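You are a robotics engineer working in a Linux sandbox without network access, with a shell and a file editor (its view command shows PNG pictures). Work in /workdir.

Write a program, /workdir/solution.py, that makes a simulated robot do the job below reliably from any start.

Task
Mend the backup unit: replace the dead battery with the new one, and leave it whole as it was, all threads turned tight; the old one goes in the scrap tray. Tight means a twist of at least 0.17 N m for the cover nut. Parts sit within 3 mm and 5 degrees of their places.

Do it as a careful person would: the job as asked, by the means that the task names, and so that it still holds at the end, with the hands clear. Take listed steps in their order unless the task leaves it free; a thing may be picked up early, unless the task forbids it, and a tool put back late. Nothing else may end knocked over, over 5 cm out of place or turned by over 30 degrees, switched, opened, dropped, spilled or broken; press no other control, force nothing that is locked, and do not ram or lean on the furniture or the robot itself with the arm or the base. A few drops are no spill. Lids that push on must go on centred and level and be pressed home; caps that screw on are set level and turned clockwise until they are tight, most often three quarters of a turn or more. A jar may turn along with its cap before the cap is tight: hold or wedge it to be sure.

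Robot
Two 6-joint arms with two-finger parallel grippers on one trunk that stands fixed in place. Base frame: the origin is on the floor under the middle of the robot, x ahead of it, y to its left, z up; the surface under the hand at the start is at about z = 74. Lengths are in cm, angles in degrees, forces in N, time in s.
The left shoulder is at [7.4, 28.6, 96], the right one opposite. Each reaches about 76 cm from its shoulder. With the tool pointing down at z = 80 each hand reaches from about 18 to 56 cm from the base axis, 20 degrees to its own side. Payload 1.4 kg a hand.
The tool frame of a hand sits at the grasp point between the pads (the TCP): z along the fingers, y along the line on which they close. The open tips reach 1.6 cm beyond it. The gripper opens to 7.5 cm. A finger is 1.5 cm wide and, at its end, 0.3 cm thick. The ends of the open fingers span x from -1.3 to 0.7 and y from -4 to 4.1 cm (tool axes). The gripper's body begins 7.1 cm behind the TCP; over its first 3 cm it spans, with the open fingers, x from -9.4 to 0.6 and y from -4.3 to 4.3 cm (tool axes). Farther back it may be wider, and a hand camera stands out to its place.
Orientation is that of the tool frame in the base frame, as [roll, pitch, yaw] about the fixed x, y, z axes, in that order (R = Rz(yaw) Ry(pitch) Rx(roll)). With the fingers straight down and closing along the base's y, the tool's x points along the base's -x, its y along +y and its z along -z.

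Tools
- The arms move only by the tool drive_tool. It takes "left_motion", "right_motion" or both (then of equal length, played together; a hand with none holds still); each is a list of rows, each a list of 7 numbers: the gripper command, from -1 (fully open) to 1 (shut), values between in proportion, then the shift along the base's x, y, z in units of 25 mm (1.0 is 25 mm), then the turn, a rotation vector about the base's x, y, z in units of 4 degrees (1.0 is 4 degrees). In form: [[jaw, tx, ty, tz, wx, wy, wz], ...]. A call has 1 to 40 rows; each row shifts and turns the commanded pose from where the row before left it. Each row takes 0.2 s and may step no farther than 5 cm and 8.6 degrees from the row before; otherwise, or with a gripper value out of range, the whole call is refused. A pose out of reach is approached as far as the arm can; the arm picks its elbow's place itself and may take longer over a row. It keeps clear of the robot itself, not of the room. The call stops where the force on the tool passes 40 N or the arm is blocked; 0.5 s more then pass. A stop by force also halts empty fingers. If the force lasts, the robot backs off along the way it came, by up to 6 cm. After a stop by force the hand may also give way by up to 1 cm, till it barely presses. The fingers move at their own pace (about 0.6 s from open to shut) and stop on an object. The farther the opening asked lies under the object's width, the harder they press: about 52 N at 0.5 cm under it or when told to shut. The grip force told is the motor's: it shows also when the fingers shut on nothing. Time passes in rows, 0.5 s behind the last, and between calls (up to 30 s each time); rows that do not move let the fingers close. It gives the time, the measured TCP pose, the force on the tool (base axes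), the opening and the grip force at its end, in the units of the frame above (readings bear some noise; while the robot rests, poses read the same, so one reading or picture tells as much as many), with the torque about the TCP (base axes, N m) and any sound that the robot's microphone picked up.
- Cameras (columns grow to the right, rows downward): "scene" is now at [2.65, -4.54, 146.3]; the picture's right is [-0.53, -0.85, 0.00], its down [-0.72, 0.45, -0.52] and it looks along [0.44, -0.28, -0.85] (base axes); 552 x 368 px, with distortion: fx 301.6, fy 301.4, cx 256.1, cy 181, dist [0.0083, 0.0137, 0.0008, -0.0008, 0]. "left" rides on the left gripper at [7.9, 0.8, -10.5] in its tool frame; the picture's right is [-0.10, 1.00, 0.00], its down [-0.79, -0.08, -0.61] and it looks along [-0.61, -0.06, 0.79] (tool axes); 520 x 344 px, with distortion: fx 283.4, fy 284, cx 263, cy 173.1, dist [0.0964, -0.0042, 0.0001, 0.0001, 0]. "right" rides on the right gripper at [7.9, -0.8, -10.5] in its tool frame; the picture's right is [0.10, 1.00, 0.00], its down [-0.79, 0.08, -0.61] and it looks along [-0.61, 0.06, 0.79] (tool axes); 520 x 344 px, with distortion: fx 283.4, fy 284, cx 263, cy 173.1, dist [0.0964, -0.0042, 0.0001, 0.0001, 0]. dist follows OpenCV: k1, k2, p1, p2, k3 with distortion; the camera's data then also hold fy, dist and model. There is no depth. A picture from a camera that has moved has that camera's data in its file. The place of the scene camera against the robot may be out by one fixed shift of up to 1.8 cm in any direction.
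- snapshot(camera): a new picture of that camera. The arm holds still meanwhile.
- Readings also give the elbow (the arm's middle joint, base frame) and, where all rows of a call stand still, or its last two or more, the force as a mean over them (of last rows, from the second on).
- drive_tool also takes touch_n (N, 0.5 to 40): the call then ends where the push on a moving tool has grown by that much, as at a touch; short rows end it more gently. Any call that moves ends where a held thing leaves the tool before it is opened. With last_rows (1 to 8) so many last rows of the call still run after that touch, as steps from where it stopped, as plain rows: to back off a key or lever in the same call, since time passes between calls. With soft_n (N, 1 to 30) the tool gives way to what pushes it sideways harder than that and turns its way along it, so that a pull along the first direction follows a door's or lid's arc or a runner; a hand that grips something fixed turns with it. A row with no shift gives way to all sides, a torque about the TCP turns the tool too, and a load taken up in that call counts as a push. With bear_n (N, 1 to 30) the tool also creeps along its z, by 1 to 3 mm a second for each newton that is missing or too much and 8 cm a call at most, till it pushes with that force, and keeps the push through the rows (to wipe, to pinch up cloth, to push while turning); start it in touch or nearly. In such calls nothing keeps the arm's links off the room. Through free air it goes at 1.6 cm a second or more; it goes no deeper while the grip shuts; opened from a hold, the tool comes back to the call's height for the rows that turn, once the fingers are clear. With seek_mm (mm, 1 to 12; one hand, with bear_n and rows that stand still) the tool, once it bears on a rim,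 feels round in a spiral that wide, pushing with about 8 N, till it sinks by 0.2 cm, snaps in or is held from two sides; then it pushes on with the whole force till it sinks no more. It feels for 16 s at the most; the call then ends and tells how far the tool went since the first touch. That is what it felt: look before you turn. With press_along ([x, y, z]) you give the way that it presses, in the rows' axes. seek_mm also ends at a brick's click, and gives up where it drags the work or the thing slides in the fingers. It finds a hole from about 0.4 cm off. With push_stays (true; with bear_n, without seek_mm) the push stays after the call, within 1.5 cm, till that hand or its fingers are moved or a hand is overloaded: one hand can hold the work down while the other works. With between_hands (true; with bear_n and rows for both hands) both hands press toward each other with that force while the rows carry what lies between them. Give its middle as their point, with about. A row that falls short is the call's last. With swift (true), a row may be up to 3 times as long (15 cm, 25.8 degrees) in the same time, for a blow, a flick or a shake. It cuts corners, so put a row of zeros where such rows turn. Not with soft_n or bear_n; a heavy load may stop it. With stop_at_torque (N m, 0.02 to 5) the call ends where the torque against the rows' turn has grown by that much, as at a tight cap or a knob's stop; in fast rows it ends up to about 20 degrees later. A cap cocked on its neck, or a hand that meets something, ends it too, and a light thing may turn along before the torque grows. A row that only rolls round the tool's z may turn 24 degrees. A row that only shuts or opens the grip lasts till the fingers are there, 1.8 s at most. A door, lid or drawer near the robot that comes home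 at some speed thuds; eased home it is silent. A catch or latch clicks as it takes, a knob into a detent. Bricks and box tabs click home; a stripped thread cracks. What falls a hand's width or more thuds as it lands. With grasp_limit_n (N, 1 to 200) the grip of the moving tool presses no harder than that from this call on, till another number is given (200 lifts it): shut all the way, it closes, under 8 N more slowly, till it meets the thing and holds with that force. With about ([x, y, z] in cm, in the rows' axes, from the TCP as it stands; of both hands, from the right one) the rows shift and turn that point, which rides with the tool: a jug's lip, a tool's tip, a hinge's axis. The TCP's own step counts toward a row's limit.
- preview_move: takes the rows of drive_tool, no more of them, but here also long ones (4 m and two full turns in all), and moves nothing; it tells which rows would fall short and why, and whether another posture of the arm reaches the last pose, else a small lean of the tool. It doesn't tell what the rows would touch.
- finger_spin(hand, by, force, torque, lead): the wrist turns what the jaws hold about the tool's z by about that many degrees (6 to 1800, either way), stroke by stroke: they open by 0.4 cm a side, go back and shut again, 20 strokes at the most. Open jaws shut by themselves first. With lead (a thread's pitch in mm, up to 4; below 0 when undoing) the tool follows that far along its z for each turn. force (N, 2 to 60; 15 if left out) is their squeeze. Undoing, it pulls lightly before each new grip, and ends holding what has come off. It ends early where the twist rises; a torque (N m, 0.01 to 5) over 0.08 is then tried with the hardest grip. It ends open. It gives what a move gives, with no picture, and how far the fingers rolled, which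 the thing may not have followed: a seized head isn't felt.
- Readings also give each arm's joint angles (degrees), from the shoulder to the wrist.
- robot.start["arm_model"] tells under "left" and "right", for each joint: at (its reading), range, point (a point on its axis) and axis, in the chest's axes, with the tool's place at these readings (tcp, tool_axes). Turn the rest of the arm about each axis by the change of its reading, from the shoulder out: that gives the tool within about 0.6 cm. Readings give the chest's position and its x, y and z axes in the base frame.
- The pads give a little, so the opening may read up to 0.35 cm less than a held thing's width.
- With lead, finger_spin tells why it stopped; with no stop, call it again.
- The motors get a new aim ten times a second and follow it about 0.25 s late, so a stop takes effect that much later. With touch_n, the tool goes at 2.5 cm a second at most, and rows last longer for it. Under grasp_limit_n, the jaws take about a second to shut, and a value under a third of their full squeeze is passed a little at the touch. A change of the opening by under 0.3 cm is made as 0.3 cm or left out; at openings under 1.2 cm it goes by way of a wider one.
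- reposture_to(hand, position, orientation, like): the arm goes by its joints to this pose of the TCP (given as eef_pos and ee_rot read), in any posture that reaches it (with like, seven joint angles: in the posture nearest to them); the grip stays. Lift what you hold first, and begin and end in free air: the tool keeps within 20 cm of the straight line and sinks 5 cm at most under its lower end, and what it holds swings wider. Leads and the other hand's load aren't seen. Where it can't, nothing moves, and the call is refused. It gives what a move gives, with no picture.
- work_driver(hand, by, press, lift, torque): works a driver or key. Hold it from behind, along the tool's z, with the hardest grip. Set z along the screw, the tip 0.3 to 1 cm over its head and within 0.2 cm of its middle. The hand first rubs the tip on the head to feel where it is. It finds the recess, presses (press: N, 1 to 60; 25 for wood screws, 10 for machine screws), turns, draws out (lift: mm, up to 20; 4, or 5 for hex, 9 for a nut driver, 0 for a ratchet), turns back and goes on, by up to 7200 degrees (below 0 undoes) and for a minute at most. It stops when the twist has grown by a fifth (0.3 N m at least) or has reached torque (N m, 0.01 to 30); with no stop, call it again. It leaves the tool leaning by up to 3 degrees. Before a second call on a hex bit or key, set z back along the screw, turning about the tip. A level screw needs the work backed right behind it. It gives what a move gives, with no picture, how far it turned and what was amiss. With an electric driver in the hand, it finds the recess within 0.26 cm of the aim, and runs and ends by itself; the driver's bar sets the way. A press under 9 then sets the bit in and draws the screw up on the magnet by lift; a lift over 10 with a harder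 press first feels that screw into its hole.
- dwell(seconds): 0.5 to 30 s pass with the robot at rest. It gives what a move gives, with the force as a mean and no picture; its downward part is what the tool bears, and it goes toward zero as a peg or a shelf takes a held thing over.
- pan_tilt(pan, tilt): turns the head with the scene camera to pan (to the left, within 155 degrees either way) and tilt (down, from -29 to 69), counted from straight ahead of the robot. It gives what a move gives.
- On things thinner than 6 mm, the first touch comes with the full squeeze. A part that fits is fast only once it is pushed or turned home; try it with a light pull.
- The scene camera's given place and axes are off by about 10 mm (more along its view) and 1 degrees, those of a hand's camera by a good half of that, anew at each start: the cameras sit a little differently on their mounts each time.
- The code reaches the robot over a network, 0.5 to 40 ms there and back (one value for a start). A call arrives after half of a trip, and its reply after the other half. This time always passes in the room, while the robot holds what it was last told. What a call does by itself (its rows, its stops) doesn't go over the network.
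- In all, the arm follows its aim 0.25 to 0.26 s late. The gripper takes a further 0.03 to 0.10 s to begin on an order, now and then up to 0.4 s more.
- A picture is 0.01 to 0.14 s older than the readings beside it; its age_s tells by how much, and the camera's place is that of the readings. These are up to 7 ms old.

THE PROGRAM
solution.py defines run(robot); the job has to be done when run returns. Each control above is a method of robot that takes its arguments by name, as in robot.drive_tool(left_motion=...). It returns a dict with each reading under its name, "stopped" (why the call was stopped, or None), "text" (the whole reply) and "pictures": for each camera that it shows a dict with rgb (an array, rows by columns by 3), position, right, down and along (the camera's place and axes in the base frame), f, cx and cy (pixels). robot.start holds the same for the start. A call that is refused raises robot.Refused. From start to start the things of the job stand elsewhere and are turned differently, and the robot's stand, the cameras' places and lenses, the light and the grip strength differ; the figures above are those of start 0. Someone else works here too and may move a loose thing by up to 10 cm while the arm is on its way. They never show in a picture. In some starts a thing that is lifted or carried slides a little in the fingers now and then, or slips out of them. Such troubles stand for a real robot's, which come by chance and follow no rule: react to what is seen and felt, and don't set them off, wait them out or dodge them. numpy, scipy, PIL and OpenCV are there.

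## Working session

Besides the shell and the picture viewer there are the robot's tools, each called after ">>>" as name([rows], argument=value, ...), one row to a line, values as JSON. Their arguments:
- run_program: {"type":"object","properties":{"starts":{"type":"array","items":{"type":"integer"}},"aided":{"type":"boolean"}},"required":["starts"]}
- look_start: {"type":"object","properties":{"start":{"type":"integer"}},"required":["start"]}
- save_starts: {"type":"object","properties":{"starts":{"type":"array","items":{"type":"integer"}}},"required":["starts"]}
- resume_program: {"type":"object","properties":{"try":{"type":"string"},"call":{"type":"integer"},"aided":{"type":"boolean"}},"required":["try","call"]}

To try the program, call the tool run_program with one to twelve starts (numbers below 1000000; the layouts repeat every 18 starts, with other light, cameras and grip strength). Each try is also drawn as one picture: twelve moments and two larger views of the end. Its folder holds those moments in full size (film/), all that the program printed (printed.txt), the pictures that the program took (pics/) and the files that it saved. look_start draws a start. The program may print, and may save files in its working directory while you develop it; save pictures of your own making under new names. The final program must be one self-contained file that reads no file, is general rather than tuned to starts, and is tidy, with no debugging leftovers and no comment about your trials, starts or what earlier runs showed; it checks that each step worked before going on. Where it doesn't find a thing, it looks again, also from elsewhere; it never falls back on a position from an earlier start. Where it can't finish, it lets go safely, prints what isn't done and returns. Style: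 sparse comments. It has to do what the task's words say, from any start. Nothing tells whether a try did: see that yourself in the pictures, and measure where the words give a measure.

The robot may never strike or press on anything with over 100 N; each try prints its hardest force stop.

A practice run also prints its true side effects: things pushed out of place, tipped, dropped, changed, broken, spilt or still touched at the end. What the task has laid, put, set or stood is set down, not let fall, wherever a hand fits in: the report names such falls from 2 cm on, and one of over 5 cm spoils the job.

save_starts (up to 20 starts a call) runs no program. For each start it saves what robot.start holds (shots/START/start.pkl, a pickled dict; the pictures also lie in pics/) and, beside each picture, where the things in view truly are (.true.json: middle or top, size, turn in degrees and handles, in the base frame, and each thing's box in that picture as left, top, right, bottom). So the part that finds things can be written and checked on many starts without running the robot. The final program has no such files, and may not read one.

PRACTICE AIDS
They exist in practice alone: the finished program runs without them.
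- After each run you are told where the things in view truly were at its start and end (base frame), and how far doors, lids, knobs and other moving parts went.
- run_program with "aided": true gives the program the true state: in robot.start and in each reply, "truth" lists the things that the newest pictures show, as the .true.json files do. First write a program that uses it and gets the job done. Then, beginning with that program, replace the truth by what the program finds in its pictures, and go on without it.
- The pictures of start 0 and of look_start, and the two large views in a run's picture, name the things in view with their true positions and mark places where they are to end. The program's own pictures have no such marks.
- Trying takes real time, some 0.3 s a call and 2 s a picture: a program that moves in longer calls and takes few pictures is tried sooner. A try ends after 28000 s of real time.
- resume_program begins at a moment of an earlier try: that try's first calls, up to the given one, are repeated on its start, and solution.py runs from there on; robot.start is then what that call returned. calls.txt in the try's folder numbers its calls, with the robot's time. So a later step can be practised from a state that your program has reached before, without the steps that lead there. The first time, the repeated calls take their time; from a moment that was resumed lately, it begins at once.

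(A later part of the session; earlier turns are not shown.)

```bash
cd /workdir && cat src/g_plan.py src/e_ground.py
```

```text
# ---------------------------------------------------------------- planning

HOVER = 4.0
DRAG_OPENING = 4.5


class Leg:
    """One carry: which arm takes the thing how, and where it puts it."""

    def __init__(self, arm, grip, start, target, final, cost):
        self.arm, self.grip, self.start, self.target, self.final, self.cost = arm, grip, start, target, final, cost

    def claim(self, thing):
        """Points that the hand and the thing take up at either end."""
        points = np.vstack([apply(self.grip.T, hand_with_fingers(self.grip.opening)), thing.points])
        return np.vstack([apply(self.start, points), apply(self.target, points)])


class Terrain:
    """What a hand that moves one thing has to keep clear of, and where the thing may be put."""

    def __init__(self, bare, clutter, placed, claims=()):
        built = heights(placed)
        layer = np.maximum(built, clutter)
        self.wide, self.tight = grown(layer, 1.5), grown(layer, 0.5)
        self.bare = bare & (built == 0)
        self.ceiling = np.full(layer.shape, 50, 'f4')
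        for P in claims:
            np.minimum.at(self.ceiling, cells(P), P[:, 2] - TABLE)
        self.ceiling = -grown(-self.ceiling, 2.5)

    def crowding(self, T, opening, graze=np.inf):
        """The cost of the things near each tool pose T; graze is that of fingers that might touch them."""
        clear, fingers = clearance(self.wide, T, HAND), clearance(self.tight, T, finger_points(opening + 1))
        return np.where(clear > 0.9, 1 / np.maximum(clear, 0.9), np.inf) + np.where(fingers < 0.1, graze, 0)

    def effort(self, arm, T, opening, lift, graze=np.inf):
        """The cost of each tool pose T; infinite where it or the lift from it is out of reach or blocked."""
        room = np.minimum(arm.room(T), arm.room(raised(T, lift)))
        cost = np.where(room > 3, 25 / np.maximum(room, 3), np.inf)
        cost[room > 3] += self.crowding(T[room > 3], opening, graze)
        return cost

    def ease(self, arms, grips, places):
        """How well the best of the grips can be had on a thing at each of the places; it goes on below zero."""
        best = np.full(len(places), -200.0)
        for arm, grip in itertools.product(arms, grips):
            T = places @ grip.T
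            room = np.minimum(arm.room(T), arm.room(raised(T, HOVER))).clip(None, 20) - grip.cost
            k = np.flatnonzero(room > best)
            k = k[self.crowding(T[k], grip.opening) < np.inf]
            best[k] = room[k]
        return best

    def margin(self, thing, places):
        """How far the thing keeps within the bare table at each of the places."""
        return depth_in(self.bare)[cells(apply(places.astype('f4'), thing.points))].min(-1)

    def spots(self, thing):
        """Poses in which the thing can lie on bare table, and their costs."""
        corners = apply(thing.rest, thing.shape.blocks().reshape(-1, 3))
        low, high = corners.min(0), corners.max(0)
        x, y = combos(*(np.linspace(a, b, int((b - a) / 2) + 2) for a, b in zip(low[:2], high[:2])))
        margin = depth_in(self.bare & (self.ceiling > high[2] + 1))
        i, j = 3 * np.array(np.nonzero(margin[:156:3, ::3] > 1.8))
        k, yaw = combos(np.arange(len(i)), np.arange(0, 360, 15))
        T = standing(XS[i[k]], YS[j[k]], yaw)
        least = margin[cells(apply(T.astype('f4'), np.c_[x, y, 0 * x]))].min(1)
        return T[least > 1.8] @ thing.rest, 6 / least[least > 1.8].clip(0, 6)


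def tray_margin(T):
    """How far a battery with the pose T in the tray keeps from its walls."""
    return ([7.2, 9.2] - np.abs(apply(T, DEAD.blocks()[0])[..., :2])).min((-1, -2))


def tray_spots(tray):
    T = standing(*combos(np.arange(-4, 4.1), np.arange(-6, 6.1), np.arange(0, 360, 10)), 0.4)
    T = T[tray_margin(T) > 1.6]
    return tray @ T, 6 / tray_margin(T)


def plan_route(arms, terrain, thing, goals, goal_costs, seated=None, relay=True, held=None):
    """The cheapest carries that bring the thing to one of the goals, by way of the table if need be.

    A goal in the unit comes with the terrain `seated`. With held = (arm, grip) the thing is in that hand."""
    def efforts(ways, places, within=None, graze=0):
        ground, *limits = (within, thing.lift, graze) if within else (terrain, HOVER)
        return np.array([ground.effort(arm, places @ grip.T, grip.opening, *limits) for arm, grip in ways])

    ways = [(arm, grip) for arm in arms for grip in thing.grips]
    extra = np.array([grip.cost for _, grip in ways])
    if held:
        first, first_cost = [held], np.zeros((1, 1))
    else:
        cost = extra + efforts(ways, thing.T[None], (thing.inside or thing.astray) and terrain, 8 * thing.astray)[:, 0]
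        first, first_cost = list(itertools.compress(ways, cost < np.inf)), cost[cost < np.inf, None]
    if not first or not len(goals):
        return []
    cost = first_cost + efforts(first, goals, seated) + goal_costs
    i, goal = np.unravel_index(cost.argmin(), cost.shape)
    best, least = [Leg(*first[i], thing.T, goals[goal], True, cost[i, goal])], cost[i, goal]
    if relay and least > 7:
        spots, spot_costs = terrain.spots(thing)
        if len(spots):
            table, first_table = efforts(ways, spots), efforts(first, spots)
            ends, onward, stages = goals, efforts(ways, goals, seated) + goal_costs, []
            for _ in range(2):
                total = table + (onward.min(1) + extra + 3)[:, None]
                stages.insert(0, (total.argmin(0), onward.argmin(1), ends))
                value = total.min(0) + spot_costs
                cost = first_cost + first_table + value
                i, spot = np.unravel_index(cost.argmin(), cost.shape)
                if cost[i, spot] < least:
                    least = cost[i, spot]
                    best = [Leg(*first[i], thing.T, spots[spot], False, least)]
                    for way_at, end_of, places in stages:
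                        way = way_at[spot]
                        spot = end_of[way]
                        best.append(Leg(*ways[way], best[-1].target, places[spot], places is goals, least))
                ends, onward = spots, table + value
    return best if least < np.inf else []


def dragged(point, move):
    """How a battery moves, in its own frame, when that point on it is dragged along."""
    T, lever = np.eye(4), np.array([-point[1], point[0]])
    for _ in range(8):
        step = np.linalg.solve(np.eye(2) + np.outer(lever, lever) / 24, (move @ T[:3, :3])[:2] / 8)
        T = T @ standing(*step, np.degrees(step @ lever / 24), 0)
    return T


@functools.cache
def possible_drags():
    """In a battery's frame: tool poses with the upper pad on its top, their costs, the moves and their outcomes."""
    turn, lean, roll = combos(np.arange(0, 360, 10), (45, 50, 55, 60), (-90, 90))
    R = down(turn, lean) @ rz(roll)
    across = DRAG_OPENING * R[:, :, 1] * np.sign(R[:, 2:, 1])
    moves = [length * rz(way)[:, 0] for way in range(0, 360, 20) for length in (3.6, 7)]
    moves = np.array([move for move in moves if abs(move[1]) < 3.7])  # more might tip it over
    found = []
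    for point in itertools.product((-3.6, 3.6), (-0.8, 0.8), [5.2]):
        lower_tip = point - across + np.reshape([-1, 0, 1], (3, 1, 1)) * R[:, :, 0]
        clear = (np.abs(lower_tip[..., :2]) - [4.85, 2.15]).max(-1).min(0) > 0.7
        starts = pose(R, point - across / 2 - 1.6 * R[:, :, 2])
        found.append((starts[clear], np.abs(lean[clear] - 55) / 8, moves, [dragged(point, move) for move in moves]))
    return found


def drags(arm, terrain, battery, place):
    """The drags that the arm can give a battery at that place: cost, arm, start, end and outcome."""
    for starts, costs, moves, outcomes in possible_drags():
        starts, outcomes = place @ starts, place @ outcomes
        costs = costs + terrain.effort(arm, starts, DRAG_OPENING, HOVER) / 4
        k = np.argsort(costs)[:min(12, np.isfinite(costs).sum())]
        if len(k):
            ends = pose(p=moves @ place[:3, :3].T)[:, None] @ starts[k]
            costs = costs[k] + terrain.effort(arm, ends, DRAG_OPENING, HOVER) / 4
            for cost, end, outcome, margin in zip(costs, ends, outcomes, terrain.margin(battery, outcomes)):
                if cost.min() < np.inf and margin > 0.7:
                    yield 1 + cost.min(), arm, starts[k[cost.argmin()]], end[cost.argmin()], outcome


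def plan_drag(arms, terrain, battery):
    """The first of a few drags that bring a battery well within reach; gives arm, start, end and outcome."""
    chains = [(0, None, battery.T)]
    for _ in range(6):
        longer = [(cost + more, first or drag, drag[-1]) for (cost, first, place), arm in itertools.product(chains, arms)
                  for more, *drag in drags(arm, terrain, battery, place)]
        if not longer:
            break
        longer.sort(key=lambda chain: -chain[0])
        chains = list({(*np.round(c[2][:2, 3] / 1.2), round(yaw_of(c[2]) / 6)): c for c in longer}.values())
        costs, places = np.array([chain[0] for chain in chains]), np.array([chain[2] for chain in chains])
        farther = pose(p=unit(places[:, :3, 3] * [1, 1, 0])) @ places
        ease = np.minimum(*(terrain.ease(arms, battery.grips, T) for T in (places, farther)))
        order = np.argsort(costs - ease.clip(None, 10))
        if ease[order[0]] > 3:
            return chains[order[0]][1]
        chains = [chains[i] for i in order[:16]]
    raise Trouble(f'the {battery.name} is out of reach')


class Stroke:
    """How an arm works a nut: its grip, and the tool's yaws at either end of a stroke and where it has most room."""

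    def __init__(self, arm, grip, low, high, best):
        self.arm, self.grip, self.low, self.high, self.best = arm, grip, low, high, best
        self.axis = None

    def at(self, yaw):
        return self.axis @ pose(rz(yaw)) @ self.grip.T

    def yaw(self):
        return self.low + (yaw_of(inv(self.axis) @ self.arm.T @ inv(self.grip.T)) - self.low + 60) % 360 - 60

    def turn(self, end, step, **options):
        """Turns the tool about the nut's axis to the yaw `end`."""
        start = self.yaw()
        yaws = start + (end - start) * eased(abs(end - start) / step)
        return self.arm.follow(self.arm.ik(self.at(yaws)), swift=True, **options)

    def let_go(self):
        self.arm.relax()
        self.arm.grip(self.grip.opening)


def plan_stroke(ways, terrain, nut, seat):
    found, yaws = [], np.arange(-360, 360, 5)
    for arm, grip in ways:
        T = seat @ pose(rz(yaws)) @ grip.T
        room = np.minimum(arm.room(T), arm.room(raised(T, 2)))
        free = np.isfinite(terrain.effort(arm, T, grip.opening, nut.lift, 0)) & (room > 7)
        for bend in (62, 52, 44, 36):
            good = free & (arm.ik(raised(T, 1))[:, 2] > bend)
            run = max((r[good[r]] for r in np.split(np.arange(len(yaws)), np.flatnonzero(~good))), key=len)
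            if len(run) > 8:
                trim = max(0, len(run) - 43) // 2
                run = run[trim:len(run) - trim]
                low, high, best = yaws[[run[0], run[-1], run[3 + room[run[3:]].argmax()]]]
                cost = 600 / (high - low) + abs(grip.lean - 15) / 20 + (62 - bend) / 8
                found.append((cost, Stroke(arm, grip, low, high, best)))
    if not found:
        raise Trouble(f'no arm can turn the {nut.name}')
    return min(found, key=lambda f: f[0])[1]


# ---------------------------------------------------------------- the ground and what stands on it

CELL = 0.5
XS, YS = np.arange(0, 115, CELL), np.arange(-85, 85, CELL)
SURFACE_TINTS = [((-0.21, -0.14), 0.08), ((0.04, -0.07), 0.06), ((0.21, -0.39), 0.085)]  # log red, blue over green


def cells(P):
    return (np.round((P[..., 0] - XS[0]) / CELL).astype(int).clip(0, len(XS) - 1),
            np.round((P[..., 1] - YS[0]) / CELL).astype(int).clip(0, len(YS) - 1))


def paint(layer, points, value):
    cv2.fillConvexPoly(layer, cv2.convexHull(np.transpose(cells(points)[::-1]).astype('i4')), float(value))


def grown(layer, radius):
    size = 2 * round(radius / CELL) + 1
    return cv2.dilate(layer, cv2.getStructuringElement(cv2.MORPH_ELLIPSE, (size, size)))


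def depth_in(mask):
    return cv2.distanceTransform(mask.astype('u1'), cv2.DIST_L2, 5) * CELL


def heights(placed):
    layer = np.zeros((len(XS), len(YS)), 'f4')
    for corners in sorted((b for shape, T in placed for b in apply(T, shape.blocks())), key=lambda b: b[:, 2].max()):
        paint(layer, corners, corners[:, 2].max() - TABLE)
    return layer


def closed(mask, radius):
    return depth_in(depth_in(~mask) <= radius) > radius


def bare_ground(view, placed):
    """Where the picture shows bare table top, and how high the unknown things behind it may be."""
    def covered(points):
        eye, layer = view.camera[:3, 3], np.zeros(shown.shape, 'u1')
        for P in points:
            paint(layer, np.vstack([P[P[:, 2] < TABLE + 12], eye + (P - eye) * (eye[2] - TABLE) / (eye[2] - P[:, 2:])]), 1)
        return grown(layer, 1.5) > 0

    colour, shown = view.flat(XS, YS, TABLE)
    colour = cv2.GaussianBlur(colour, (0, 0), 0.8)
    known = covered([apply(T, shape.blocks().reshape(-1, 3)) for shape, T in placed])
    plain = (norm(np.dstack(np.gradient(colour, axis=(0, 1)))) < 0.08) & shown & ~known
    tint = cv2.GaussianBlur(colour[..., ::2] - colour[..., 1:2], (0, 0), 1.5)

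    def surfaces(cast):
        mat, bench, wood = (plain & (norm(tint - cast - t) < spread) for t, spread in SURFACE_TINTS)
        return mat, bench & (colour[..., 1] > np.percentile(colour[shown, 1], 95) - 0.5), wood

    steps = np.arange(-0.1, 0.11, 0.025)
    mat, bench, wood = max(map(surfaces, np.transpose(combos(steps, steps))),
                           key=lambda s: 2 * s[0].sum() + s[1].sum() + s[2].sum())
    # Paper looks like the bench: keep only wide stretches, and keep off the rim of what lies behind them.
    bench, wood = (~closed(~(closed(m, 1.1) | known), 3.4) for m in (bench, wood))
    bare = closed(mat | bench | wood | known, 2.1)
    labels = cv2.connectedComponents(bare.astype('u1'))[1]
    bare &= np.isin(labels, labels[known])
    if (bare & ~known).sum() * CELL ** 2 < 500:
        raise Trouble('the bench is not seen')
    grid = np.stack(np.meshgrid(XS, YS, indexing='ij'), -1)
    behind = np.any([bare[cells(grid * k)] for k in np.arange(0.3, 0.95, 0.02)], 0)
    clutter = behind & shown & ~bare
    clutter |= bench & ~known & (depth_in(depth_in(clutter) < 3) < 6.5)
    return bare & ~clutter, np.minimum(1.4 * depth_in(clutter), 27)


def hand_points():
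    """Points on the outside of the gripper's body, the camera and the wrist, in tool axes."""
    body = np.transpose(combos(np.linspace(-9.4, 0.6, 6), np.linspace(-4.3, 4.3, 5), (-7.1, -10)))
    camera = [(x, y, z) for x, z in ((6.3, -10), (7.9, -10), (9.7, -11.2), (10.3, -12.6)) for y in (-2.2, 0, 2.2)]
    bracket = np.transpose(combos((2, 4), (-1.5, 1.5), (-12,)))
    angle, z = combos(np.radians(range(0, 360, 45)), (-14, -18, -22, -26))
    return np.vstack([body, camera, bracket, np.c_[4.5 * np.cos(angle) - 4.4, 4.5 * np.sin(angle), z]])


def finger_points(width):
    return np.vstack([np.linspace(a, b, 3, False) for side in (-1, 1) for v in [finger(side, width)]
                      for a, b in zip(v[:6], v[1:7])])


def hand_with_fingers(width):
    return np.vstack([HAND, finger_points(width)])


def clearance(layer, T, points):
    """Least height of the points, carried by each pose T, over the layer."""
    P = apply(T.astype('f4'), points)
    return (P[..., 2] - TABLE - layer[cells(P)]).min(-1)


HAND = hand_points()
```

```bash
cd /workdir && cat src/h_bench.py
```

```text
# ---------------------------------------------------------------- moving about the bench and looking

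HOME = np.array([-55.0, -5, 92, 75, 90, 0])


def sits(offset):
    """Whether a part that is so far off its seat counts as sitting in it."""
    return norm(offset[:2]) < 0.4 and offset[2] < 0.25 and norm(offset[3:5]) < 3.5 and abs(offset[5]) < 10


class Bench:
    """What is known of the things, and how the arms move among them and look at them."""

    def __init__(self, robot):
        self.link = Link(robot)
        self.arms = [Arm(self.link, name) for name in ('left', 'right')]
        self.case, self.tray = Thing('backup unit', CASE), Thing('scrap tray', TRAY)
        self.nuts = [make_nut(f'{side} nut', stud) for side, stud in zip(('left', 'right'), STUDS)]
        self.cover, self.bar, self.bridge = make_cover(), make_bar(), make_bridge()
        self.dead, self.new = make_battery('dead battery', DEAD), make_battery('new battery', NEW)
        for part in (*self.nuts, self.cover, self.bar, self.bridge, self.dead):
            part.inside = True
        self.things = [self.case, self.tray, *self.nuts, self.cover, self.bar, self.bridge, self.dead, self.new]
        self.bare, self.clutter = heights([]) > 0, heights([])
        self.head_error = np.zeros(3)

    def lying(self, *without):
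        without += tuple(arm.load for arm in self.arms)
        return [thing for thing in self.things if thing.T is not None and thing not in without]

    def placed(self, *without):
        return [(thing.shape, thing.T) for thing in self.lying(*without)]

    def terrain(self, *without, claims=()):
        return Terrain(self.bare, self.clutter, self.placed(*without), claims)

    def obstacles(self):
        return grown(np.maximum(heights(self.placed()), self.clutter), 2)

    def note(self, thing, T):
        """Takes a measured pose as the thing's, set level on what carries it."""
        if thing.shape is NUT and not thing.inside:
            T = pose(rz(bearing(T[:3, 3])), T[:3, 3])
        if thing is self.bar and T[:2, 0] @ thing.T[:2, 0] < 0:  # it looks the same both ways
            T = T @ pose(rz(180))
        if thing.astray:
            off_seat, off_table = untwist(inv(self.case.T @ thing.seat) @ T), T @ inv(thing.rest)
            thing.inside = norm(off_seat[:2]) < 0.5 and (thing.shape is NUT or sits(off_seat))
            thing.astray = not thing.inside and (off_table[2, 3] > TABLE + 0.9 or off_table[2, 2] < 0.99)
            T = self.case.T @ thing.seat if thing.inside else T
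        if thing is self.case or thing.inside:
            U = T @ inv(thing.seat)
            self.case.T = standing(*apply(U, [0, 0, 6])[:2], yaw_of(U))
            for part in self.things:
                if part.inside:
                    part.T = self.case.T @ part.seat
        elif thing.astray:
            thing.T = T
        else:
            thing.T = raised(levelled(T @ inv(thing.rest)), 0.4 * (thing is self.dead)) @ thing.rest

    def shape_of(self, thing):
        """The thing's shape; for the unit, with what can be seen of the parts in it."""
        if thing is not self.case:
            return thing.shape
        shape = SHELL if self.cover.inside else CASE
        for part in self.nuts if self.cover.inside else self.things:
            if part.inside:
                shape = shape.plus(part.shape, part.seat[:3, 3])
        return shape

    def travel(self, arm, q):
        """Goes up as far as needed, across and down to the joint angles q."""
        layer, points, u = self.obstacles(), arm.points(), np.linspace(0, 1, 30)[:, None]
        for _ in range(3):
            out, back = rising(arm.side, arm.q), rising(arm.side, q)
            for i, j in sorted(itertools.product(range(len(out)), repeat=2), key=lambda k: k[0] + k[1] + 0.1 * max(k)):
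                if clearance(layer, arm.fk(out[i] + u * (back[j] - out[i])), points).min() > 2.5:
                    break
            else:
                raise Trouble(f'the {arm.name} arm has no free way')
            arrived = arm.follow(paced(arm.side, [*out[:i + 1], *back[j::-1]]))
            log('travel', arm.name, i, j, q.round(), 'miss', arm.q - q)  #DEV
            self.check_load(arm)
            if arrived:
                return
        raise Trouble(f'the {arm.name} arm is held up')

    def check_load(self, arm):
        """Raises if the load has left the fingers."""
        thing = arm.load
        if thing and arm.width < 0.5:
            thing.T, thing.astray = levelled(arm.T @ inv(arm.hold.T)), True
            log('DROPPED', thing.name, gap(self.case.T @ thing.seat, arm.T @ inv(arm.hold.T)))  #DEV
            arm.load, arm.weight = None, 0.0
            arm.relax()
            arm.grip(7.5)
            raise Elsewhere(thing)

    def withdraw(self, *arms):
        for arm in arms:
            if np.abs(arm.q - HOME).max() > 8:
                self.travel(arm, HOME)

    def swing(self, arm, T):
        if arm.room(T) < 1:
            raise Trouble(f'the {arm.name} arm does not reach')
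        self.withdraw(*(other for other in self.arms if other is not arm))
        self.travel(arm, arm.ik(T))

    def try_swing(self, arm, T):
        try:
            self.swing(arm, T)
        except Elsewhere:
            raise
        except Trouble:
            return False
        return True

    def viewpoints(self, arm, point, distance, count, most_lean=50):
        """Tool poses, as unlike as may be, from which the hand's camera shows the point."""
        yaw, lean, d = combos(np.arange(-180, 180, 15), np.arange(-20, most_lean + 1, 10), distance + np.arange(0, 30, 3))
        R = down(yaw, lean)
        T = pose(R, point - d[:, None] * (R @ [-0.25, 0, 0.97]))
        q = arm.ik(T) - arm.offset
        good = (slack(q) > 10) & (q[:, 0] < 50) & (q[:, 0] > -110) & (norm(T[:, :2, 3] - shoulder(arm.side)[:2]) > 18)
        good[good] = clearance(self.obstacles(), T[good], arm.points()) > 4
        if not good.any():
            return []
        good &= d <= d[good].min() + 7
        T, q = T[good], q[good] * [1, 1, 1, 1, 1, 0.6]
        chosen = [np.argmin(d[good] + np.abs(lean[good] - 10) / 5 + np.abs(q[:, 4:] - [90, 0]).sum(1) / 8)]
        while len(chosen) < min(count, len(q)):
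            chosen.append(norm(q[:, None] - q[chosen]).min(1).argmax())
        return list(T[chosen])

    def nearest(self, point):
        """The arms, the free ones and the nearer first."""
        return sorted(self.arms, key=lambda arm: (arm.load is not None, norm(point[:2] - shoulder(arm.side)[:2])))

    def glance(self, pan=None):
        """A picture of the scene camera, with the arms in it marked."""
        if pan is not None:
            self.link.call('pan_tilt', pan=float(pan), tilt=55.0)
        view = View(self.link.call('snapshot', camera='scene')['pictures']['scene'])
        view.camera[:3, 3] -= self.head_error
        view.hide(solid for arm in self.arms for solid in arm.links())
        keep_view(view, 'scene', self.link.readings)  #DEV
        return view

    def loads(self):
        return [(arm.load.shape, arm.T @ inv(arm.hold.T)) for arm in self.arms if arm.load]

    def see(self, thing, view):
        """Measures a thing near its known pose. Gives the pose as the arm that looks must take it."""
        if thing.inside:
            return self.see(self.case, view) @ thing.seat
        shape, others = self.shape_of(thing), self.loads()
        others += [(t.shape, t.T) for t in self.lying(thing) if not (t.inside and thing is self.case)]
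        frame = pose(p=apply(thing.T, shape.blocks().mean((0, 1))))
        level = [((0.4, 0.4, 0.2, 0.6, 0.6, 1.5), 0.6), ((1.5, 1.5, 0.45, 1, 1, 5), 0.42)]
        for spread, fit in [((1, 1, 1, 6, 6, 6), 0.42)] if thing.astray else level:
            match = view.track(shape, thing.T, spread, others, frame)
            likeness = view.likeness(shape, match.T, others)
            log('see', thing.name, spread[0], 'fit', match.fit, match.count, 'like', likeness, gap(thing.T, match.T), 'err', error(thing.name, match.T, thing.shape))  #DEV
            keep_track(view, self, 'see', thing, thing.T, spread, others, frame, match)  #DEV
            if match.fit > fit and match.count > 25 and likeness > 0.4:
                self.note(thing, match.T)
                return match.T
        raise Elsewhere(thing)

    def confirm(self, thing, near):
        """Raises unless the head's picture or, if that shows too little, the near one bears out the thing's pose."""
        others = self.placed(thing) + self.loads()
        for view in (self.glance(bearing(thing.T[:3, 3])), near):
            match = view.track(thing.shape, thing.T, (0.6, 0.6, 0.3, 0.6, 0.6, 1.5), others)
            log('confirm', match.fit, match.count, view.likeness(thing.shape, match.T, others), gap(thing.T, match.T))  #DEV
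            if match.count > 60:
                break
        if norm(gap(thing.T, match.T)[:2]) > 1.8 or view.likeness(thing.shape, match.T, others) < 0.45:
            raise Elsewhere(thing)

    def spot(self, thing, view, centre, radius):
        """Searches a picture for a thing that lies on the table."""
        avoid = [t.T[:3, 3] for t in self.lying(thing, self.tray) if not t.inside]
        under = [(TRAY, self.tray.T)] if thing is self.dead else []
        T, score = view.search(self.shape_of(thing), centre, radius, thing.rest, avoid, under, (0.5, 1, 1))
        log('spot', thing.name, score, T is not None and (T[:3, 3], yaw_of(T).round()), 'err', T is not None and error(thing.name, T, thing.shape))  #DEV
        thing.hunch = [T[:3, 3]] if score > 0.3 else []
        if score > 0.5:
            self.note(thing, T)
        return score > 0.5

    def spot_fallen(self, thing, views):
        """Searches pictures for a thing that may lie anyhow; takes the pose that they all bear out best."""
        def support(T):
            matches = [view.track(thing.shape, T, (0.4, 0.4, 0.4, 3, 3, 3), others) for view in views]
            return np.mean([m.fit * view.likeness(thing.shape, m.T, others, True) for view, m in zip(views, matches)])

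        others, over_seat = self.placed(thing), raised(self.case.T @ thing.seat, 1)
        avoid = [nut.T[:3, 3] for nut in self.nuts if nut is not thing and thing.shape is NUT]
        rests = [thing.rest, *(pose(p=height * UP) for height in (2, 4.3, 6.6, 8.9))]
        poses = [view.track(thing.shape, over_seat, (1, 1, 1, 8, 8, 8), others, raised(over_seat, 2)).T for view in views]
        poses += [view.search(thing.shape, thing.T[:3, 3], 18, rest, avoid, others, (1, 8, 8))[0]
                  for view in views for rest in rests]
        score, T = max(((support(T), T) for T in poses if T is not None), key=lambda f: f[0], default=(0, None))
        log('fallen', thing.name, score, T is not None and (T[:3, 3], rotvec(T[:3, :3]), untwist(inv(self.case.T @ thing.seat) @ T), error(thing.name, T, thing.shape)))  #DEV
        if score > 0.12:
            self.note(thing, T)
        return score > 0.12

    def inspect(self, thing):
        """Goes to measure a thing from near by."""
        for arm in self.nearest(thing.T[:3, 3]):
            for T in self.viewpoints(arm, thing.T[:3, 3] + 3 * UP, 12, 2):
                if self.try_swing(arm, T):
                    return self.see(thing, arm.look())
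        raise Trouble(f'no hand can look at the {thing.name}')

    def views(self, centre, count):
        """Goes to look at a place from the hands, steeply first."""
        steep = [(arm, T) for arm in self.nearest(centre) for T in self.viewpoints(arm, np.r_[centre[:2], TABLE], 22, 3, 20)]
        any_way = [(arm, T) for arm in self.nearest(centre) for T in self.viewpoints(arm, np.r_[centre[:2], TABLE], 22, 3)]
        for arm, T in (steep + any_way)[:count]:
            if self.try_swing(arm, T):
                yield arm.look()

    def find(self, thing, centres, radius):
        """Searches round the centres, from the head and then from the hands."""
        if thing.astray and self.spot_fallen(thing, list(self.views(centres[0], 3))):
            return
        if thing.shape is not NUT:
            self.withdraw(*self.arms)
            if self.spot(thing, self.glance(bearing(centres[0])), centres[0], radius):
                return
        for count, centre in itertools.product((1, 7), centres):
            if any(self.spot(thing, view, centre, radius) for view in self.views(centre, count)):
                return
        raise Trouble(f'the {thing.name} is not found')

    def recover(self, trouble):
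        if isinstance(trouble, Elsewhere):
            self.find(trouble.thing, [trouble.thing.T[:3, 3]], 15)

    def persist(self, action, *arguments):
        """Does something, trying again after a setback and looking for what has been moved."""
        for tries_left in range(5, -1, -1):
            try:
                return action(*arguments)
            except Trouble as trouble:
                log('TROUBLE', trouble)  #DEV
                if not tries_left:
                    raise
                self.recover(trouble)

    def calibrate(self, arm, first):
        """Finds the errors of the arm's joint readings from pictures of the closed unit."""
        middle, pivot, seen = pose(p=COVER_TOP * UP), pose(p=shoulder(arm.side)), []
        known = np.r_[self.case.T[:2, 3], yaw_of(self.case.T)]
        spread = [0.7, 0.7, 0.7, 4, 3, 3, 3, 3, 3, 0.6, 0.6, 0.3, *[10 if first else 0.02] * 3]

        def base(x):
            return pivot @ twist(x[6:12]) @ inv(pivot)

        def misfit(x):
            """x holds the errors of the joints, of the shoulder's pose and of the unit's place."""
            q, units = map(np.array, zip(*seen))
            hands = base(x) @ fk(arm.side, q + x[:6])
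            misses = [untwist(T) for T in inv(standing(*known + x[12:]) @ middle) @ hands @ units @ middle]
            misses = (misses / np.repeat([0.12, 0.3], 3)).ravel()
            # The errors turn the hand by degrees, but shift the fingertips little.
            tips = (hands - fk(arm.side, q))[:, :3, 3].mean(0)
            return np.r_[misses / (1 + misses ** 2 / 4) ** 0.25, tips / 0.3, x / spread]

        for T in self.viewpoints(arm, apply(self.case.T, COVER_TOP * UP), 7, 9):
            if not self.try_swing(arm, T):
                continue
            view = arm.look()
            doubt = (0.6, 0.6, 0.3, 1, 1, 1.5) if seen else (1.5, 1.5, 0.4, 3, 3, 3)
            match = view.track(CLOSED, self.case.T, doubt, frame=pose(p=arm.T[:3, 3]))
            log('calibration view', match.fit, gap(self.case.T, match.T))  #DEV
            keep_track(view, self, 'cal', self.case, self.case.T, doubt, [], pose(p=arm.T[:3, 3]), match)  #DEV
            if match.fit > 0.7:
                seen.append((arm.raw + arm.play, inv(arm.T) @ view.track(CLOSED, match.T, (0.3, 0.3, 0.3, 2, 2, 2)).T))
                x = least_squares(misfit, np.zeros(15)).x
                arm.offset, arm.base = x[:6], base(x)
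                if first:
                    self.note(self.case, standing(*known + x[12:]))
                log('offset', x, 'rms', np.sqrt((misfit(x)[:-18].reshape(-1, 6) ** 2).mean(0)), 'err', error('backup unit', standing(*known + x[12:]), CASE))  #DEV
            if len(seen) == (7 if first else 5):
                break
        if first and len(seen) < 3:
            raise Elsewhere(self.case)

    def survey(self):
        pan = self.link.robot.start['head pan, tilt'][0]
        before = self.glance(pan)
        for arm in self.arms:
            arm.find_mount()
            arm.restart()
            self.travel(arm, HOME)
            arm.find_mount()
            arm.grip(7.5)
        view = self.glance().filled(before)
        ahead = rz(pan) @ [55, 0, 0]
        if not self.spot(self.case, view, ahead, 40):
            self.find(self.case, self.case.hunch + [rz(pan + turn) @ [50, 0, 0] for turn in (25, 0, -25, 50, -50)], 25)
        seen_from_head = self.case.T
        missing = [t for t in (self.new, self.tray) if not self.spot(t, view, (ahead + self.case.T[:3, 3]) / 2, 55)]
        self.bare, self.clutter = bare_ground(view, self.placed())
        for thing in missing:
            self.find(thing, [*thing.hunch, *self.hiding_places(view)], 20)
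        for arm in self.nearest(self.case.T[:3, 3]):
            self.persist(self.calibrate, arm, not any(a.offset.any() for a in self.arms))
        self.head_error = seen_from_head[:3, 3] - self.case.T[:3, 3]
        log('head error', self.head_error)  #DEV
        view.camera[:3, 3] -= self.head_error
        for thing in (self.tray, self.new):
            if thing not in missing:
                thing.T = pose(p=-self.head_error) @ thing.T
            self.persist(self.inspect, thing)
        self.bare, self.clutter = bare_ground(view, self.placed())

    def hiding_places(self, view):
        """Points near the known things round which the head has seen no bare table, nearest first."""
        points = np.transpose(combos(np.arange(0, 76, 15.0), np.arange(-75, 76, 15.0), [TABLE]))
        known = np.array([thing.T[:3, 3] for thing in self.lying()])
        far = norm(points[:, None] - known).min(1) + 30 * view.shows(view.project(apply(inv(view.camera), points)))
        return points[np.argsort(far + 30 * self.bare[cells(points)])[:8]]
```

```bash
cd /workdir && cat src/i_job.py
```

```text
# ---------------------------------------------------------------- handling the parts

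TIGHT = 0.36  # N m as read, well over what the job asks plus the joints' friction
SEARCH = [(0, 0)] * 3 + [r * rz(137.5 * k)[:2, 0] for k, r in enumerate(0.1 * np.sqrt(np.arange(1, 14)))]
SLIPS = [((0.25, 0.06, 0.25, 0.7, 2.5, 1), 1.15), ((0.9, 0.08, 0.9, 1, 3, 1.5), 1), ((0.5, 0.08, 0.5, 1, 10, 1.5), 1)]


class Job(Bench):
    def holder(self, thing):
        return next((arm for arm in self.arms if arm.load is thing), None)

    def gauge(self, arm, view):
        """Measures how the load lies in the hand: as before, shifted, or tilted between the pads."""
        self.check_load(arm)
        thing, supposed, others, found = arm.load, arm.T @ inv(arm.hold.T), self.placed(), []
        for spread, favour in SLIPS:
            match = view.track(thing.shape, supposed, spread, others, arm.T)
            change = untwist(inv(arm.T) @ match.T @ arm.hold.T) / [0.9, 1, 0.9, 9, 10, 9]
            likeness = max(view.likeness(thing.shape, match.T, others), 0.05)
            found.append((favour * match.fit * match.count * likeness * np.exp(-0.03 * change @ change), match))
            keep_track(view, self, 'gauge', thing, supposed, spread, self.placed(), arm.T, match)  #DEV
        match = max(found, key=lambda f: f[0])[1]
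        log('gauge', thing.name, 'fit', match.fit, match.count, 'in tool', untwist(inv(arm.T) @ match.T @ arm.hold.T), 'width', arm.width, np.array([f[0] for f in found]))  #DEV
        if match.fit > 0.35:
            arm.hold.T = inv(match.T) @ arm.T

    def reach(self, thing, arm, grip):
        """Brings the open fingers round the thing; gives its measured pose."""
        arm.grip(grip.opening)
        self.swing(arm, raised(thing.T @ grip.T, HOVER))
        seen = self.see(thing, arm.look())
        if thing.shape is NUT and not thing.inside:
            seen = pose(arm.T[:3, :3] @ grip.T[:3, :3].T, seen[:3, 3])
        T = seen @ grip.T
        if min(arm.room(T), arm.room(raised(T, HOVER))) < 1:
            thing.shun(grip)
            raise Trouble(f'the {thing.name} is out of reach')
        if norm(gap(arm.T, T)[:2]) > 0.25:
            arm.line(raised(T, HOVER - 0.7))
        arm.settle(T, 0.15)
        log('reach', thing.name, gap(arm.T, T))  #DEV
        if norm(gap(arm.T, T)[:3]) > 0.6:
            arm.line(raised(T, HOVER))
            thing.shun(grip)
            raise Trouble(f'the fingers are held off the {thing.name}')
        return seen

    def close(self, thing, arm, grip, force=200):
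        arm.grip(0, grasp_limit_n=force)
        if abs(arm.width - grip.width) > 0.4:
            log('bad width', arm.width)  #DEV
            arm.grip(grip.opening)
            arm.line(raised(arm.T, HOVER))
            if thing.inside:
                self.check_seat(thing, arm)
            thing.shun(grip)
            raise Trouble(f'the {thing.name} was missed')

    def take(self, thing, arm, grip):
        seen = self.reach(thing, arm, grip)
        self.close(thing, arm, grip)
        self.lift(thing, arm, grip, seen)

    def lift(self, thing, arm, grip, seen):
        height = thing.lift if thing.inside or thing.astray else HOVER
        arm.load, arm.hold, arm.weight = thing, copy.copy(grip), thing.weight
        thing.inside = thing.astray = False
        above = raised(seen @ grip.T, height)
        arm.line(above, step=0.8, free=False)
        log('lift', thing.name, gap(arm.T, above), arm.reading('contact_force'))  #DEV
        self.gauge(arm, arm.look())

    def let_go(self, arm, height):
        thing, grip = arm.load, arm.hold
        thing.T, thing.claims = arm.T @ inv(grip.T), []
        arm.load, arm.weight = None, 0.0
        arm.relax()
        arm.grip(grip.opening)
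        arm.line(raised(arm.T, height), step=1)

    def put(self, arm, target, on=None):
        """Sets the load down at the target, on the table or on a thing."""
        thing = arm.load
        self.swing(arm, raised(target @ arm.hold.T, HOVER))
        view = arm.look()
        self.gauge(arm, view)
        if on:
            self.confirm(on, view)
        T = target @ arm.hold.T
        if min(arm.room(T), arm.room(raised(T, HOVER))) < 0.5:
            raise Trouble(f'the place for the {thing.name} is out of reach')
        arm.line(raised(T, 0.7), step=1)
        for depth in np.arange(0.2, 3, 0.6):
            arm.line(raised(T, -depth), step=0.3, push=2 + thing.weight / 2)
            log('put', thing.name, depth, gap(T, arm.T), arm.reading('contact_force'))  #DEV
            if arm.T[2, 3] > T[2, 3] - depth:
                break
        self.check_load(arm)
        if arm.T[2, 3] > T[2, 3] + 1.5:
            arm.line(raised(T, HOVER + 1))
            self.bare[cells(apply(target, thing.points))] = False
            raise Elsewhere(on) if on else Trouble(f'something lies under the {thing.name}')
        self.let_go(arm, HOVER)
        self.note(thing, thing.T)
        try:
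            self.see(thing, arm.look())
        except Elsewhere:
            self.inspect(thing)

    def insert(self, arm, turn=0.0):
        """Brings the load into its guides in the unit; gives the pose of its seat."""
        thing, spin = arm.load, pose(rz(turn))
        self.swing(arm, raised(self.case.T @ thing.seat @ spin @ arm.hold.T, thing.lift))
        seat = self.case.T @ thing.seat @ spin
        point = inv(arm.hold.T)[:3, 3]

        def over(height, shift=(0, 0)):
            return pose(p=[*shift, height]) @ seat @ arm.hold.T

        def offset():
            return gap(seat, arm.T @ inv(arm.hold.T))

        def measure():
            view = arm.look()
            self.gauge(arm, view)
            return seat if thing is self.cover else self.see(self.case, view) @ thing.seat @ spin

        def entered():
            return offset()[2] < thing.entry - 0.35 and norm(offset()[:2]) < 0.6

        drift, seat = np.zeros(2), measure()
        for k, shift in enumerate(SEARCH):
            if min(arm.room(over(0)), arm.room(over(thing.entry + 1))) < 0.5:
                raise Trouble(f'the seat of the {thing.name} is out of reach')
            arm.line(over(thing.entry + 0.9, shift), step=1)
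            if k % 3 == 0:
                seat = measure()
            for _ in range(4):
                arm.nudge(over(thing.entry + 0.5, shift), point)
                log('nudged', offset())  #DEV
                if norm(offset()[:2] - shift) < 0.05:
                    break
            log('above', thing.name, k, shift, offset())  #DEV
            arm.line(over(thing.entry - 0.5, shift - drift), step=0.3, push=1)
            log('landed', offset(), arm.reading('contact_force'))  #DEV
            if not entered():
                drift = np.clip(drift + 0.7 * (offset()[:2] - shift), -0.3, 0.3)
                ring = [r * rz(60 * i)[:2, 0] for i, r in enumerate([*np.linspace(0.05, 0.25, 12), 0.15, 0])]
                arm.follow(arm.ik(np.array([over(thing.entry - 0.4, shift + s) for s in ring])), push=1)
                log('rubbed', offset(), arm.reading('contact_force'))  #DEV
            self.check_load(arm)
            if entered():
                return pose(p=[*offset()[:2], 0]) @ seat
            if offset()[2] > thing.entry + 0.9:
                break
            if offset()[2] < thing.entry - 0.2:
                arm.line(over(thing.entry + 0.5, offset()[:2]), step=1, free=False)
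        arm.line(over(thing.lift, offset()[:2]), step=1, free=False)
        raise Trouble(f'the {thing.name} does not go in')

    def fit(self, arm):
        thing = arm.load
        T = self.insert(arm) @ arm.hold.T
        arm.line(raised(T, 0.2), step=0.4, push=1)
        for push in (3, 6, 11) if thing is self.bridge else (3, 6):
            arm.line(T, push=push + thing.weight / 2)
            log('press', thing.name, push, gap(T, arm.T), arm.reading('contact_force'))  #DEV
        self.check_load(arm)
        if arm.T[2, 3] > T[2, 3] + 0.35:
            arm.line(raised(T, thing.lift), step=1, free=False)
            raise Trouble(f'the {thing.name} does not go home')
        self.let_go(arm, HOVER)
        thing.inside = True
        self.note(self.case, self.case.T)
        self.check_seat(thing, arm)

    def check_seat(self, thing, arm):
        """Raises unless the part, just let go, is seen to sit in its place."""
        for T in [None, *self.viewpoints(arm, thing.T[:3, 3], 10, 2)]:
            if T is not None:
                self.try_swing(arm, T)
            view, seat = arm.look(), self.case.T @ thing.seat
            with contextlib.suppress(Elsewhere):
                seat = self.see(self.case, view) @ thing.seat
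            match = view.track(thing.shape, seat, (0.3, 0.3, 0.3, 2, 2, 2), self.placed(thing))
            log('seat', thing.name, match.fit, untwist(inv(seat) @ match.T))  #DEV
            keep_track(view, self, 'seat', thing, seat, (0.3, 0.3, 0.3, 2, 2, 2), self.placed(thing), seat, match)  #DEV
            if match.fit > 0.4 and sits(untwist(inv(seat) @ match.T)):
                return
        thing.inside, thing.astray = False, True
        raise Elsewhere(thing)

    def plan(self, thing, goal, without=()):
        """A route to the goal: the unit, the tray or, with None, a spot on the table."""
        arm = self.holder(thing)
        claims = [claim for other in self.things if other is not thing for claim in other.claims]
        for kept_free in (claims, []):
            terrain = self.terrain(thing, *without, claims=kept_free)
            if goal is self.case:
                goals, costs = (self.case.T @ thing.seat)[None], np.zeros(1)
            elif goal is self.tray:
                goals, costs = tray_spots(self.tray.T)
            else:
                goals, costs = terrain.spots(thing)
                costs = costs + norm(goals[:, :2, 3] - self.case.T[:2, 3]) / 30
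            seated = goal is self.case and Terrain(self.bare, self.clutter, [(CASE, self.case.T)] + [
                (t.shape, t.T) for t in self.lying(thing, self.case) if not t.inside or thing is not self.new])
            route = plan_route(self.arms, terrain, thing, goals, costs, seated, goal is not None, arm and (arm, arm.hold))
            log('route', thing.name, show_route(route))  #DEV
            if route or not claims:
                break
        return route

    def carry(self, thing, leg, goal):
        arm, fitting = leg.arm, leg.final and goal is self.case
        blind = fitting and thing is self.cover  # the cover in the hand hides the unit
        if not arm.load:
            if blind:
                self.swing(arm, raised(leg.target @ leg.grip.T, HOVER))
                self.see(self.case, arm.look())
            self.take(thing, arm, leg.grip)
        if not fitting:
            return self.put(arm, leg.target, goal if leg.final else None)
        try:
            self.fit(arm)
        except Trouble as trouble:
            if not arm.load:
                raise
            log('TROUBLE in fit', trouble)  #DEV
            self.recover(trouble)
            thing.shun(leg.grip)
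            self.move(thing)
            raise Trouble(f'the {thing.name} is not fitted') from trouble

    def arrived(self, thing, goal):
        if self.holder(thing) or thing.inside or thing.astray:
            return False
        return not goal or (goal is self.tray and tray_margin(inv(goal.T) @ thing.T) > -0.8)

    def move(self, thing, goal=None):
        for _ in range(8):
            if self.arrived(thing, goal):
                return
            route = self.plan(thing, goal)
            if route:
                self.carry(thing, route[0], goal)
                if route[0].final and goal is self.case:
                    return
            elif thing is self.new and not self.holder(thing) and not thing.inside:
                self.draw_nearer()
            else:
                break
        raise Trouble(f'there is no way to move the {thing.name}')

    def draw_nearer(self):
        """Drags the new battery a little nearer with one pad pressed on its top."""
        battery, planned_for = self.new, self.new.T
        arm, start, end, after = plan_drag(self.arms, self.terrain(battery), battery)
        log('push', arm.name, start[:3, 3], end[:3, 3], arm.ik(start).round(), 'expect', after[:2, 3], yaw_of(after))  #DEV
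        arm.grip(DRAG_OPENING)
        self.swing(arm, raised(start, HOVER))
        seen = self.see(battery, arm.look())
        if norm(untwist(inv(planned_for) @ battery.T) / [1, 1, 1, 5, 5, 5]) < 1.2:
            start, end = seen @ inv(planned_for) @ [start, end]
            arm.settle(raised(start, 0.7), 0.3)
            arm.line(start, step=0.3, push=8)
            log('pushed', gap(start, arm.T), arm.reading('contact_force'))  #DEV
            arm.line(end, step=0.3, push=8)
            log('pushed', gap(end, arm.T), arm.reading('contact_force'))  #DEV
            arm.relax()
            arm.line(raised(arm.T, HOVER + 1), step=1)
            battery.T = after
        arm.grip(7.5)
        self.persist(self.inspect, battery)
        log('pushed to', battery.T[:2, 3], yaw_of(battery.T))  #DEV

    def prepare(self):
        """Brings the new battery within one carry of the unit, and keeps room for the big moves."""
        removed = (*self.nuts, self.cover, self.bar, self.bridge)
        for _ in range(14):
            route = self.plan(self.new, self.case)
            if self.holder(self.new) and len(route) < 2:
                self.move(self.new)
            elif len(route) > 1:
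                self.carry(self.new, route[0], self.case)
            elif route := route or self.plan(self.new, self.case, removed):
                break
            else:
                self.draw_nearer()
        else:
            raise Trouble('the new battery is out of reach')
        self.new.claims = [leg.claim(self.new) for leg in route]
        for thing, goal, without in ((self.dead, self.tray, removed), (self.cover, None, self.nuts)):
            thing.claims = [leg.claim(thing) for leg in self.plan(thing, goal, without)]

    def unscrew(self, nut):
        if nut.inside:
            stroke = plan_stroke(itertools.product(self.arms, nut.grips), self.terrain(nut), nut, nut.T)
            arm, grip, span = stroke.arm, stroke.grip, stroke.high - stroke.low
            log('stroke', arm.name, grip.lean, stroke.low, stroke.high, stroke.best)  #DEV
            stroke.axis = self.reach(nut, arm, grip.turned(stroke.low))
            for turned in range(span, 12 * 360, span):
                self.close(nut, arm, grip, 40)
                start, end = arm.T[2, 3], stroke.at(stroke.high)
                stroke.turn(stroke.high, 12, push=-2.5)
                log('undo', turned, gap(end, arm.T), arm.reading('contact_force'), arm.reading('torque'), arm.width)  #DEV
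                if (arm.T[2, 3] > start + 0.3 or turned > 5.5 * 360) and all(arm.pulls(end, height) for height in (1, 2)):
                    break
                stroke.let_go()
                stroke.axis = raised(stroke.axis, PITCH * span / 360 * (turned < 6.5 * 360))
                stroke.turn(stroke.low, 20)
                log('back', gap(stroke.at(stroke.low), arm.T))  #DEV
            else:
                arm.line(raised(arm.T, HOVER))
                raise Trouble(f'the {nut.name} does not come off')
            self.lift(nut, arm, grip, stroke.axis @ pose(rz(stroke.high)))
        self.move(nut)

    def start_nut(self, nut):
        """Brings the nut onto its stud, or the fingers round it if it is there; gives the stroke to turn it."""
        terrain, arm, yaws = self.terrain(nut), self.holder(nut), np.arange(0, 360, 15)
        ways = [(arm, arm.hold)] if arm else list(itertools.product(self.arms, nut.grips))
        if not arm and not nut.inside:
            places = nut.T @ pose(rz(yaws))
            efforts = {(a, g): terrain.effort(a, places @ g.T, g.opening, HOVER) for a, g in ways}
            ways = [way for way in ways if efforts[way].min() < np.inf]
        stroke = plan_stroke(ways, terrain, nut, self.case.T @ nut.seat)
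        arm, grip = stroke.arm, stroke.grip
        log('stroke', arm.name, grip.lean, stroke.low, stroke.high, stroke.best)  #DEV
        if nut.inside:
            stroke.axis = self.reach(nut, arm, grip.turned(stroke.best))
            return stroke
        if not arm.load:
            nut.T = places[efforts[arm, grip].argmin()]
            self.take(nut, arm, grip)
        stroke.axis, stroke.grip = raised(self.insert(arm, stroke.best) @ pose(rz(-stroke.best)), 0.5), arm.hold
        arm.load, arm.weight, nut.inside = None, 0.0, True
        self.note(self.case, self.case.T)
        return stroke

    def screw(self, nut):
        if nut.astray:
            self.move(nut)
        stroke = self.start_nut(nut)
        arm, turned, force, firm, tight = stroke.arm, 0, 30, False, False
        while not tight and turned < 9 * 360:
            self.close(nut, arm, stroke.grip, force)
            start = stroke.yaw()
            if firm:
                stroke.turn(start - 10, 2, push=2.5)
                tight, firm, force = abs(arm.reading('torque')[2]) > TIGHT, False, min(force + 4, 50)
            else:
                firm = not stroke.turn(stroke.low, 12, push=2.5, stop_at_torque=0.3) or abs(arm.reading('torque')[2]) > TIGHT
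            log('do', turned, firm, tight, gap(stroke.at(stroke.yaw()), arm.T), arm.reading('contact_force'), arm.reading('torque'), arm.width)  #DEV
            gain = max(start - stroke.yaw(), 20)
            turned += gain
            stroke.let_go()
            if not tight:
                stroke.axis = raised(stroke.axis, -PITCH * gain / 360 * (turned < 6.5 * 360))
                stroke.turn(stroke.best if firm else stroke.high, 20)
        arm.line(raised(arm.T, HOVER), step=1)
        try:
            self.check_seat(nut, arm)
        except Elsewhere as trouble:
            self.recover(trouble)
            self.unscrew(nut)
            raise Trouble(f'the {nut.name} does not run down') from trouble
        if not tight:
            raise Trouble(f'the {nut.name} does not get tight')

    def stand_down(self):
        """Sets down whatever is held and takes the hands away."""
        for arm in self.arms:
            with contextlib.suppress(Trouble):
                if arm.load:
                    self.move(arm.load)
            with contextlib.suppress(Trouble):
                if arm.load:
                    arm.line(raised(arm.T, TABLE - (arm.T @ inv(arm.hold.T))[2, 3]), step=1, free=False, touch_n=10)
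                    self.let_go(arm, HOVER)
                self.withdraw(arm)

    def steps(self):
        return [('find the things', self.survey),
                ('bring the new battery within reach', self.prepare),
                *((f'take off the {nut.name}', self.unscrew, nut) for nut in self.nuts),
                *((f'take off the {part.name}', self.move, part) for part in (self.cover, self.bar, self.bridge)),
                ('put the dead battery in the scrap tray', self.move, self.dead, self.tray),
                *((f'fit the {part.name}', self.move, part, self.case)
                  for part in (self.new, self.bridge, self.bar, self.cover)),
                *((f'tighten the {nut.name}', self.screw, nut) for nut in self.nuts),
                ('clear the hands', self.withdraw, *self.arms)]


def run(robot):
    job = Job(robot)
    steps = job.steps()
    first = restore(job, globals())  #DEV
    for i, (_, *step) in enumerate(steps):
        if i < first: continue  #DEV
        checkpoint(job, i, _)  #DEV
        try:
            job.persist(*step)
        except Trouble as trouble:
            job.stand_down()
            print(f'Stopped: {trouble}. Not done: ' + '; '.join(name for name, *_ in steps[i:]) + '.')
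            return
    print('The battery is replaced and the unit is closed.')
```

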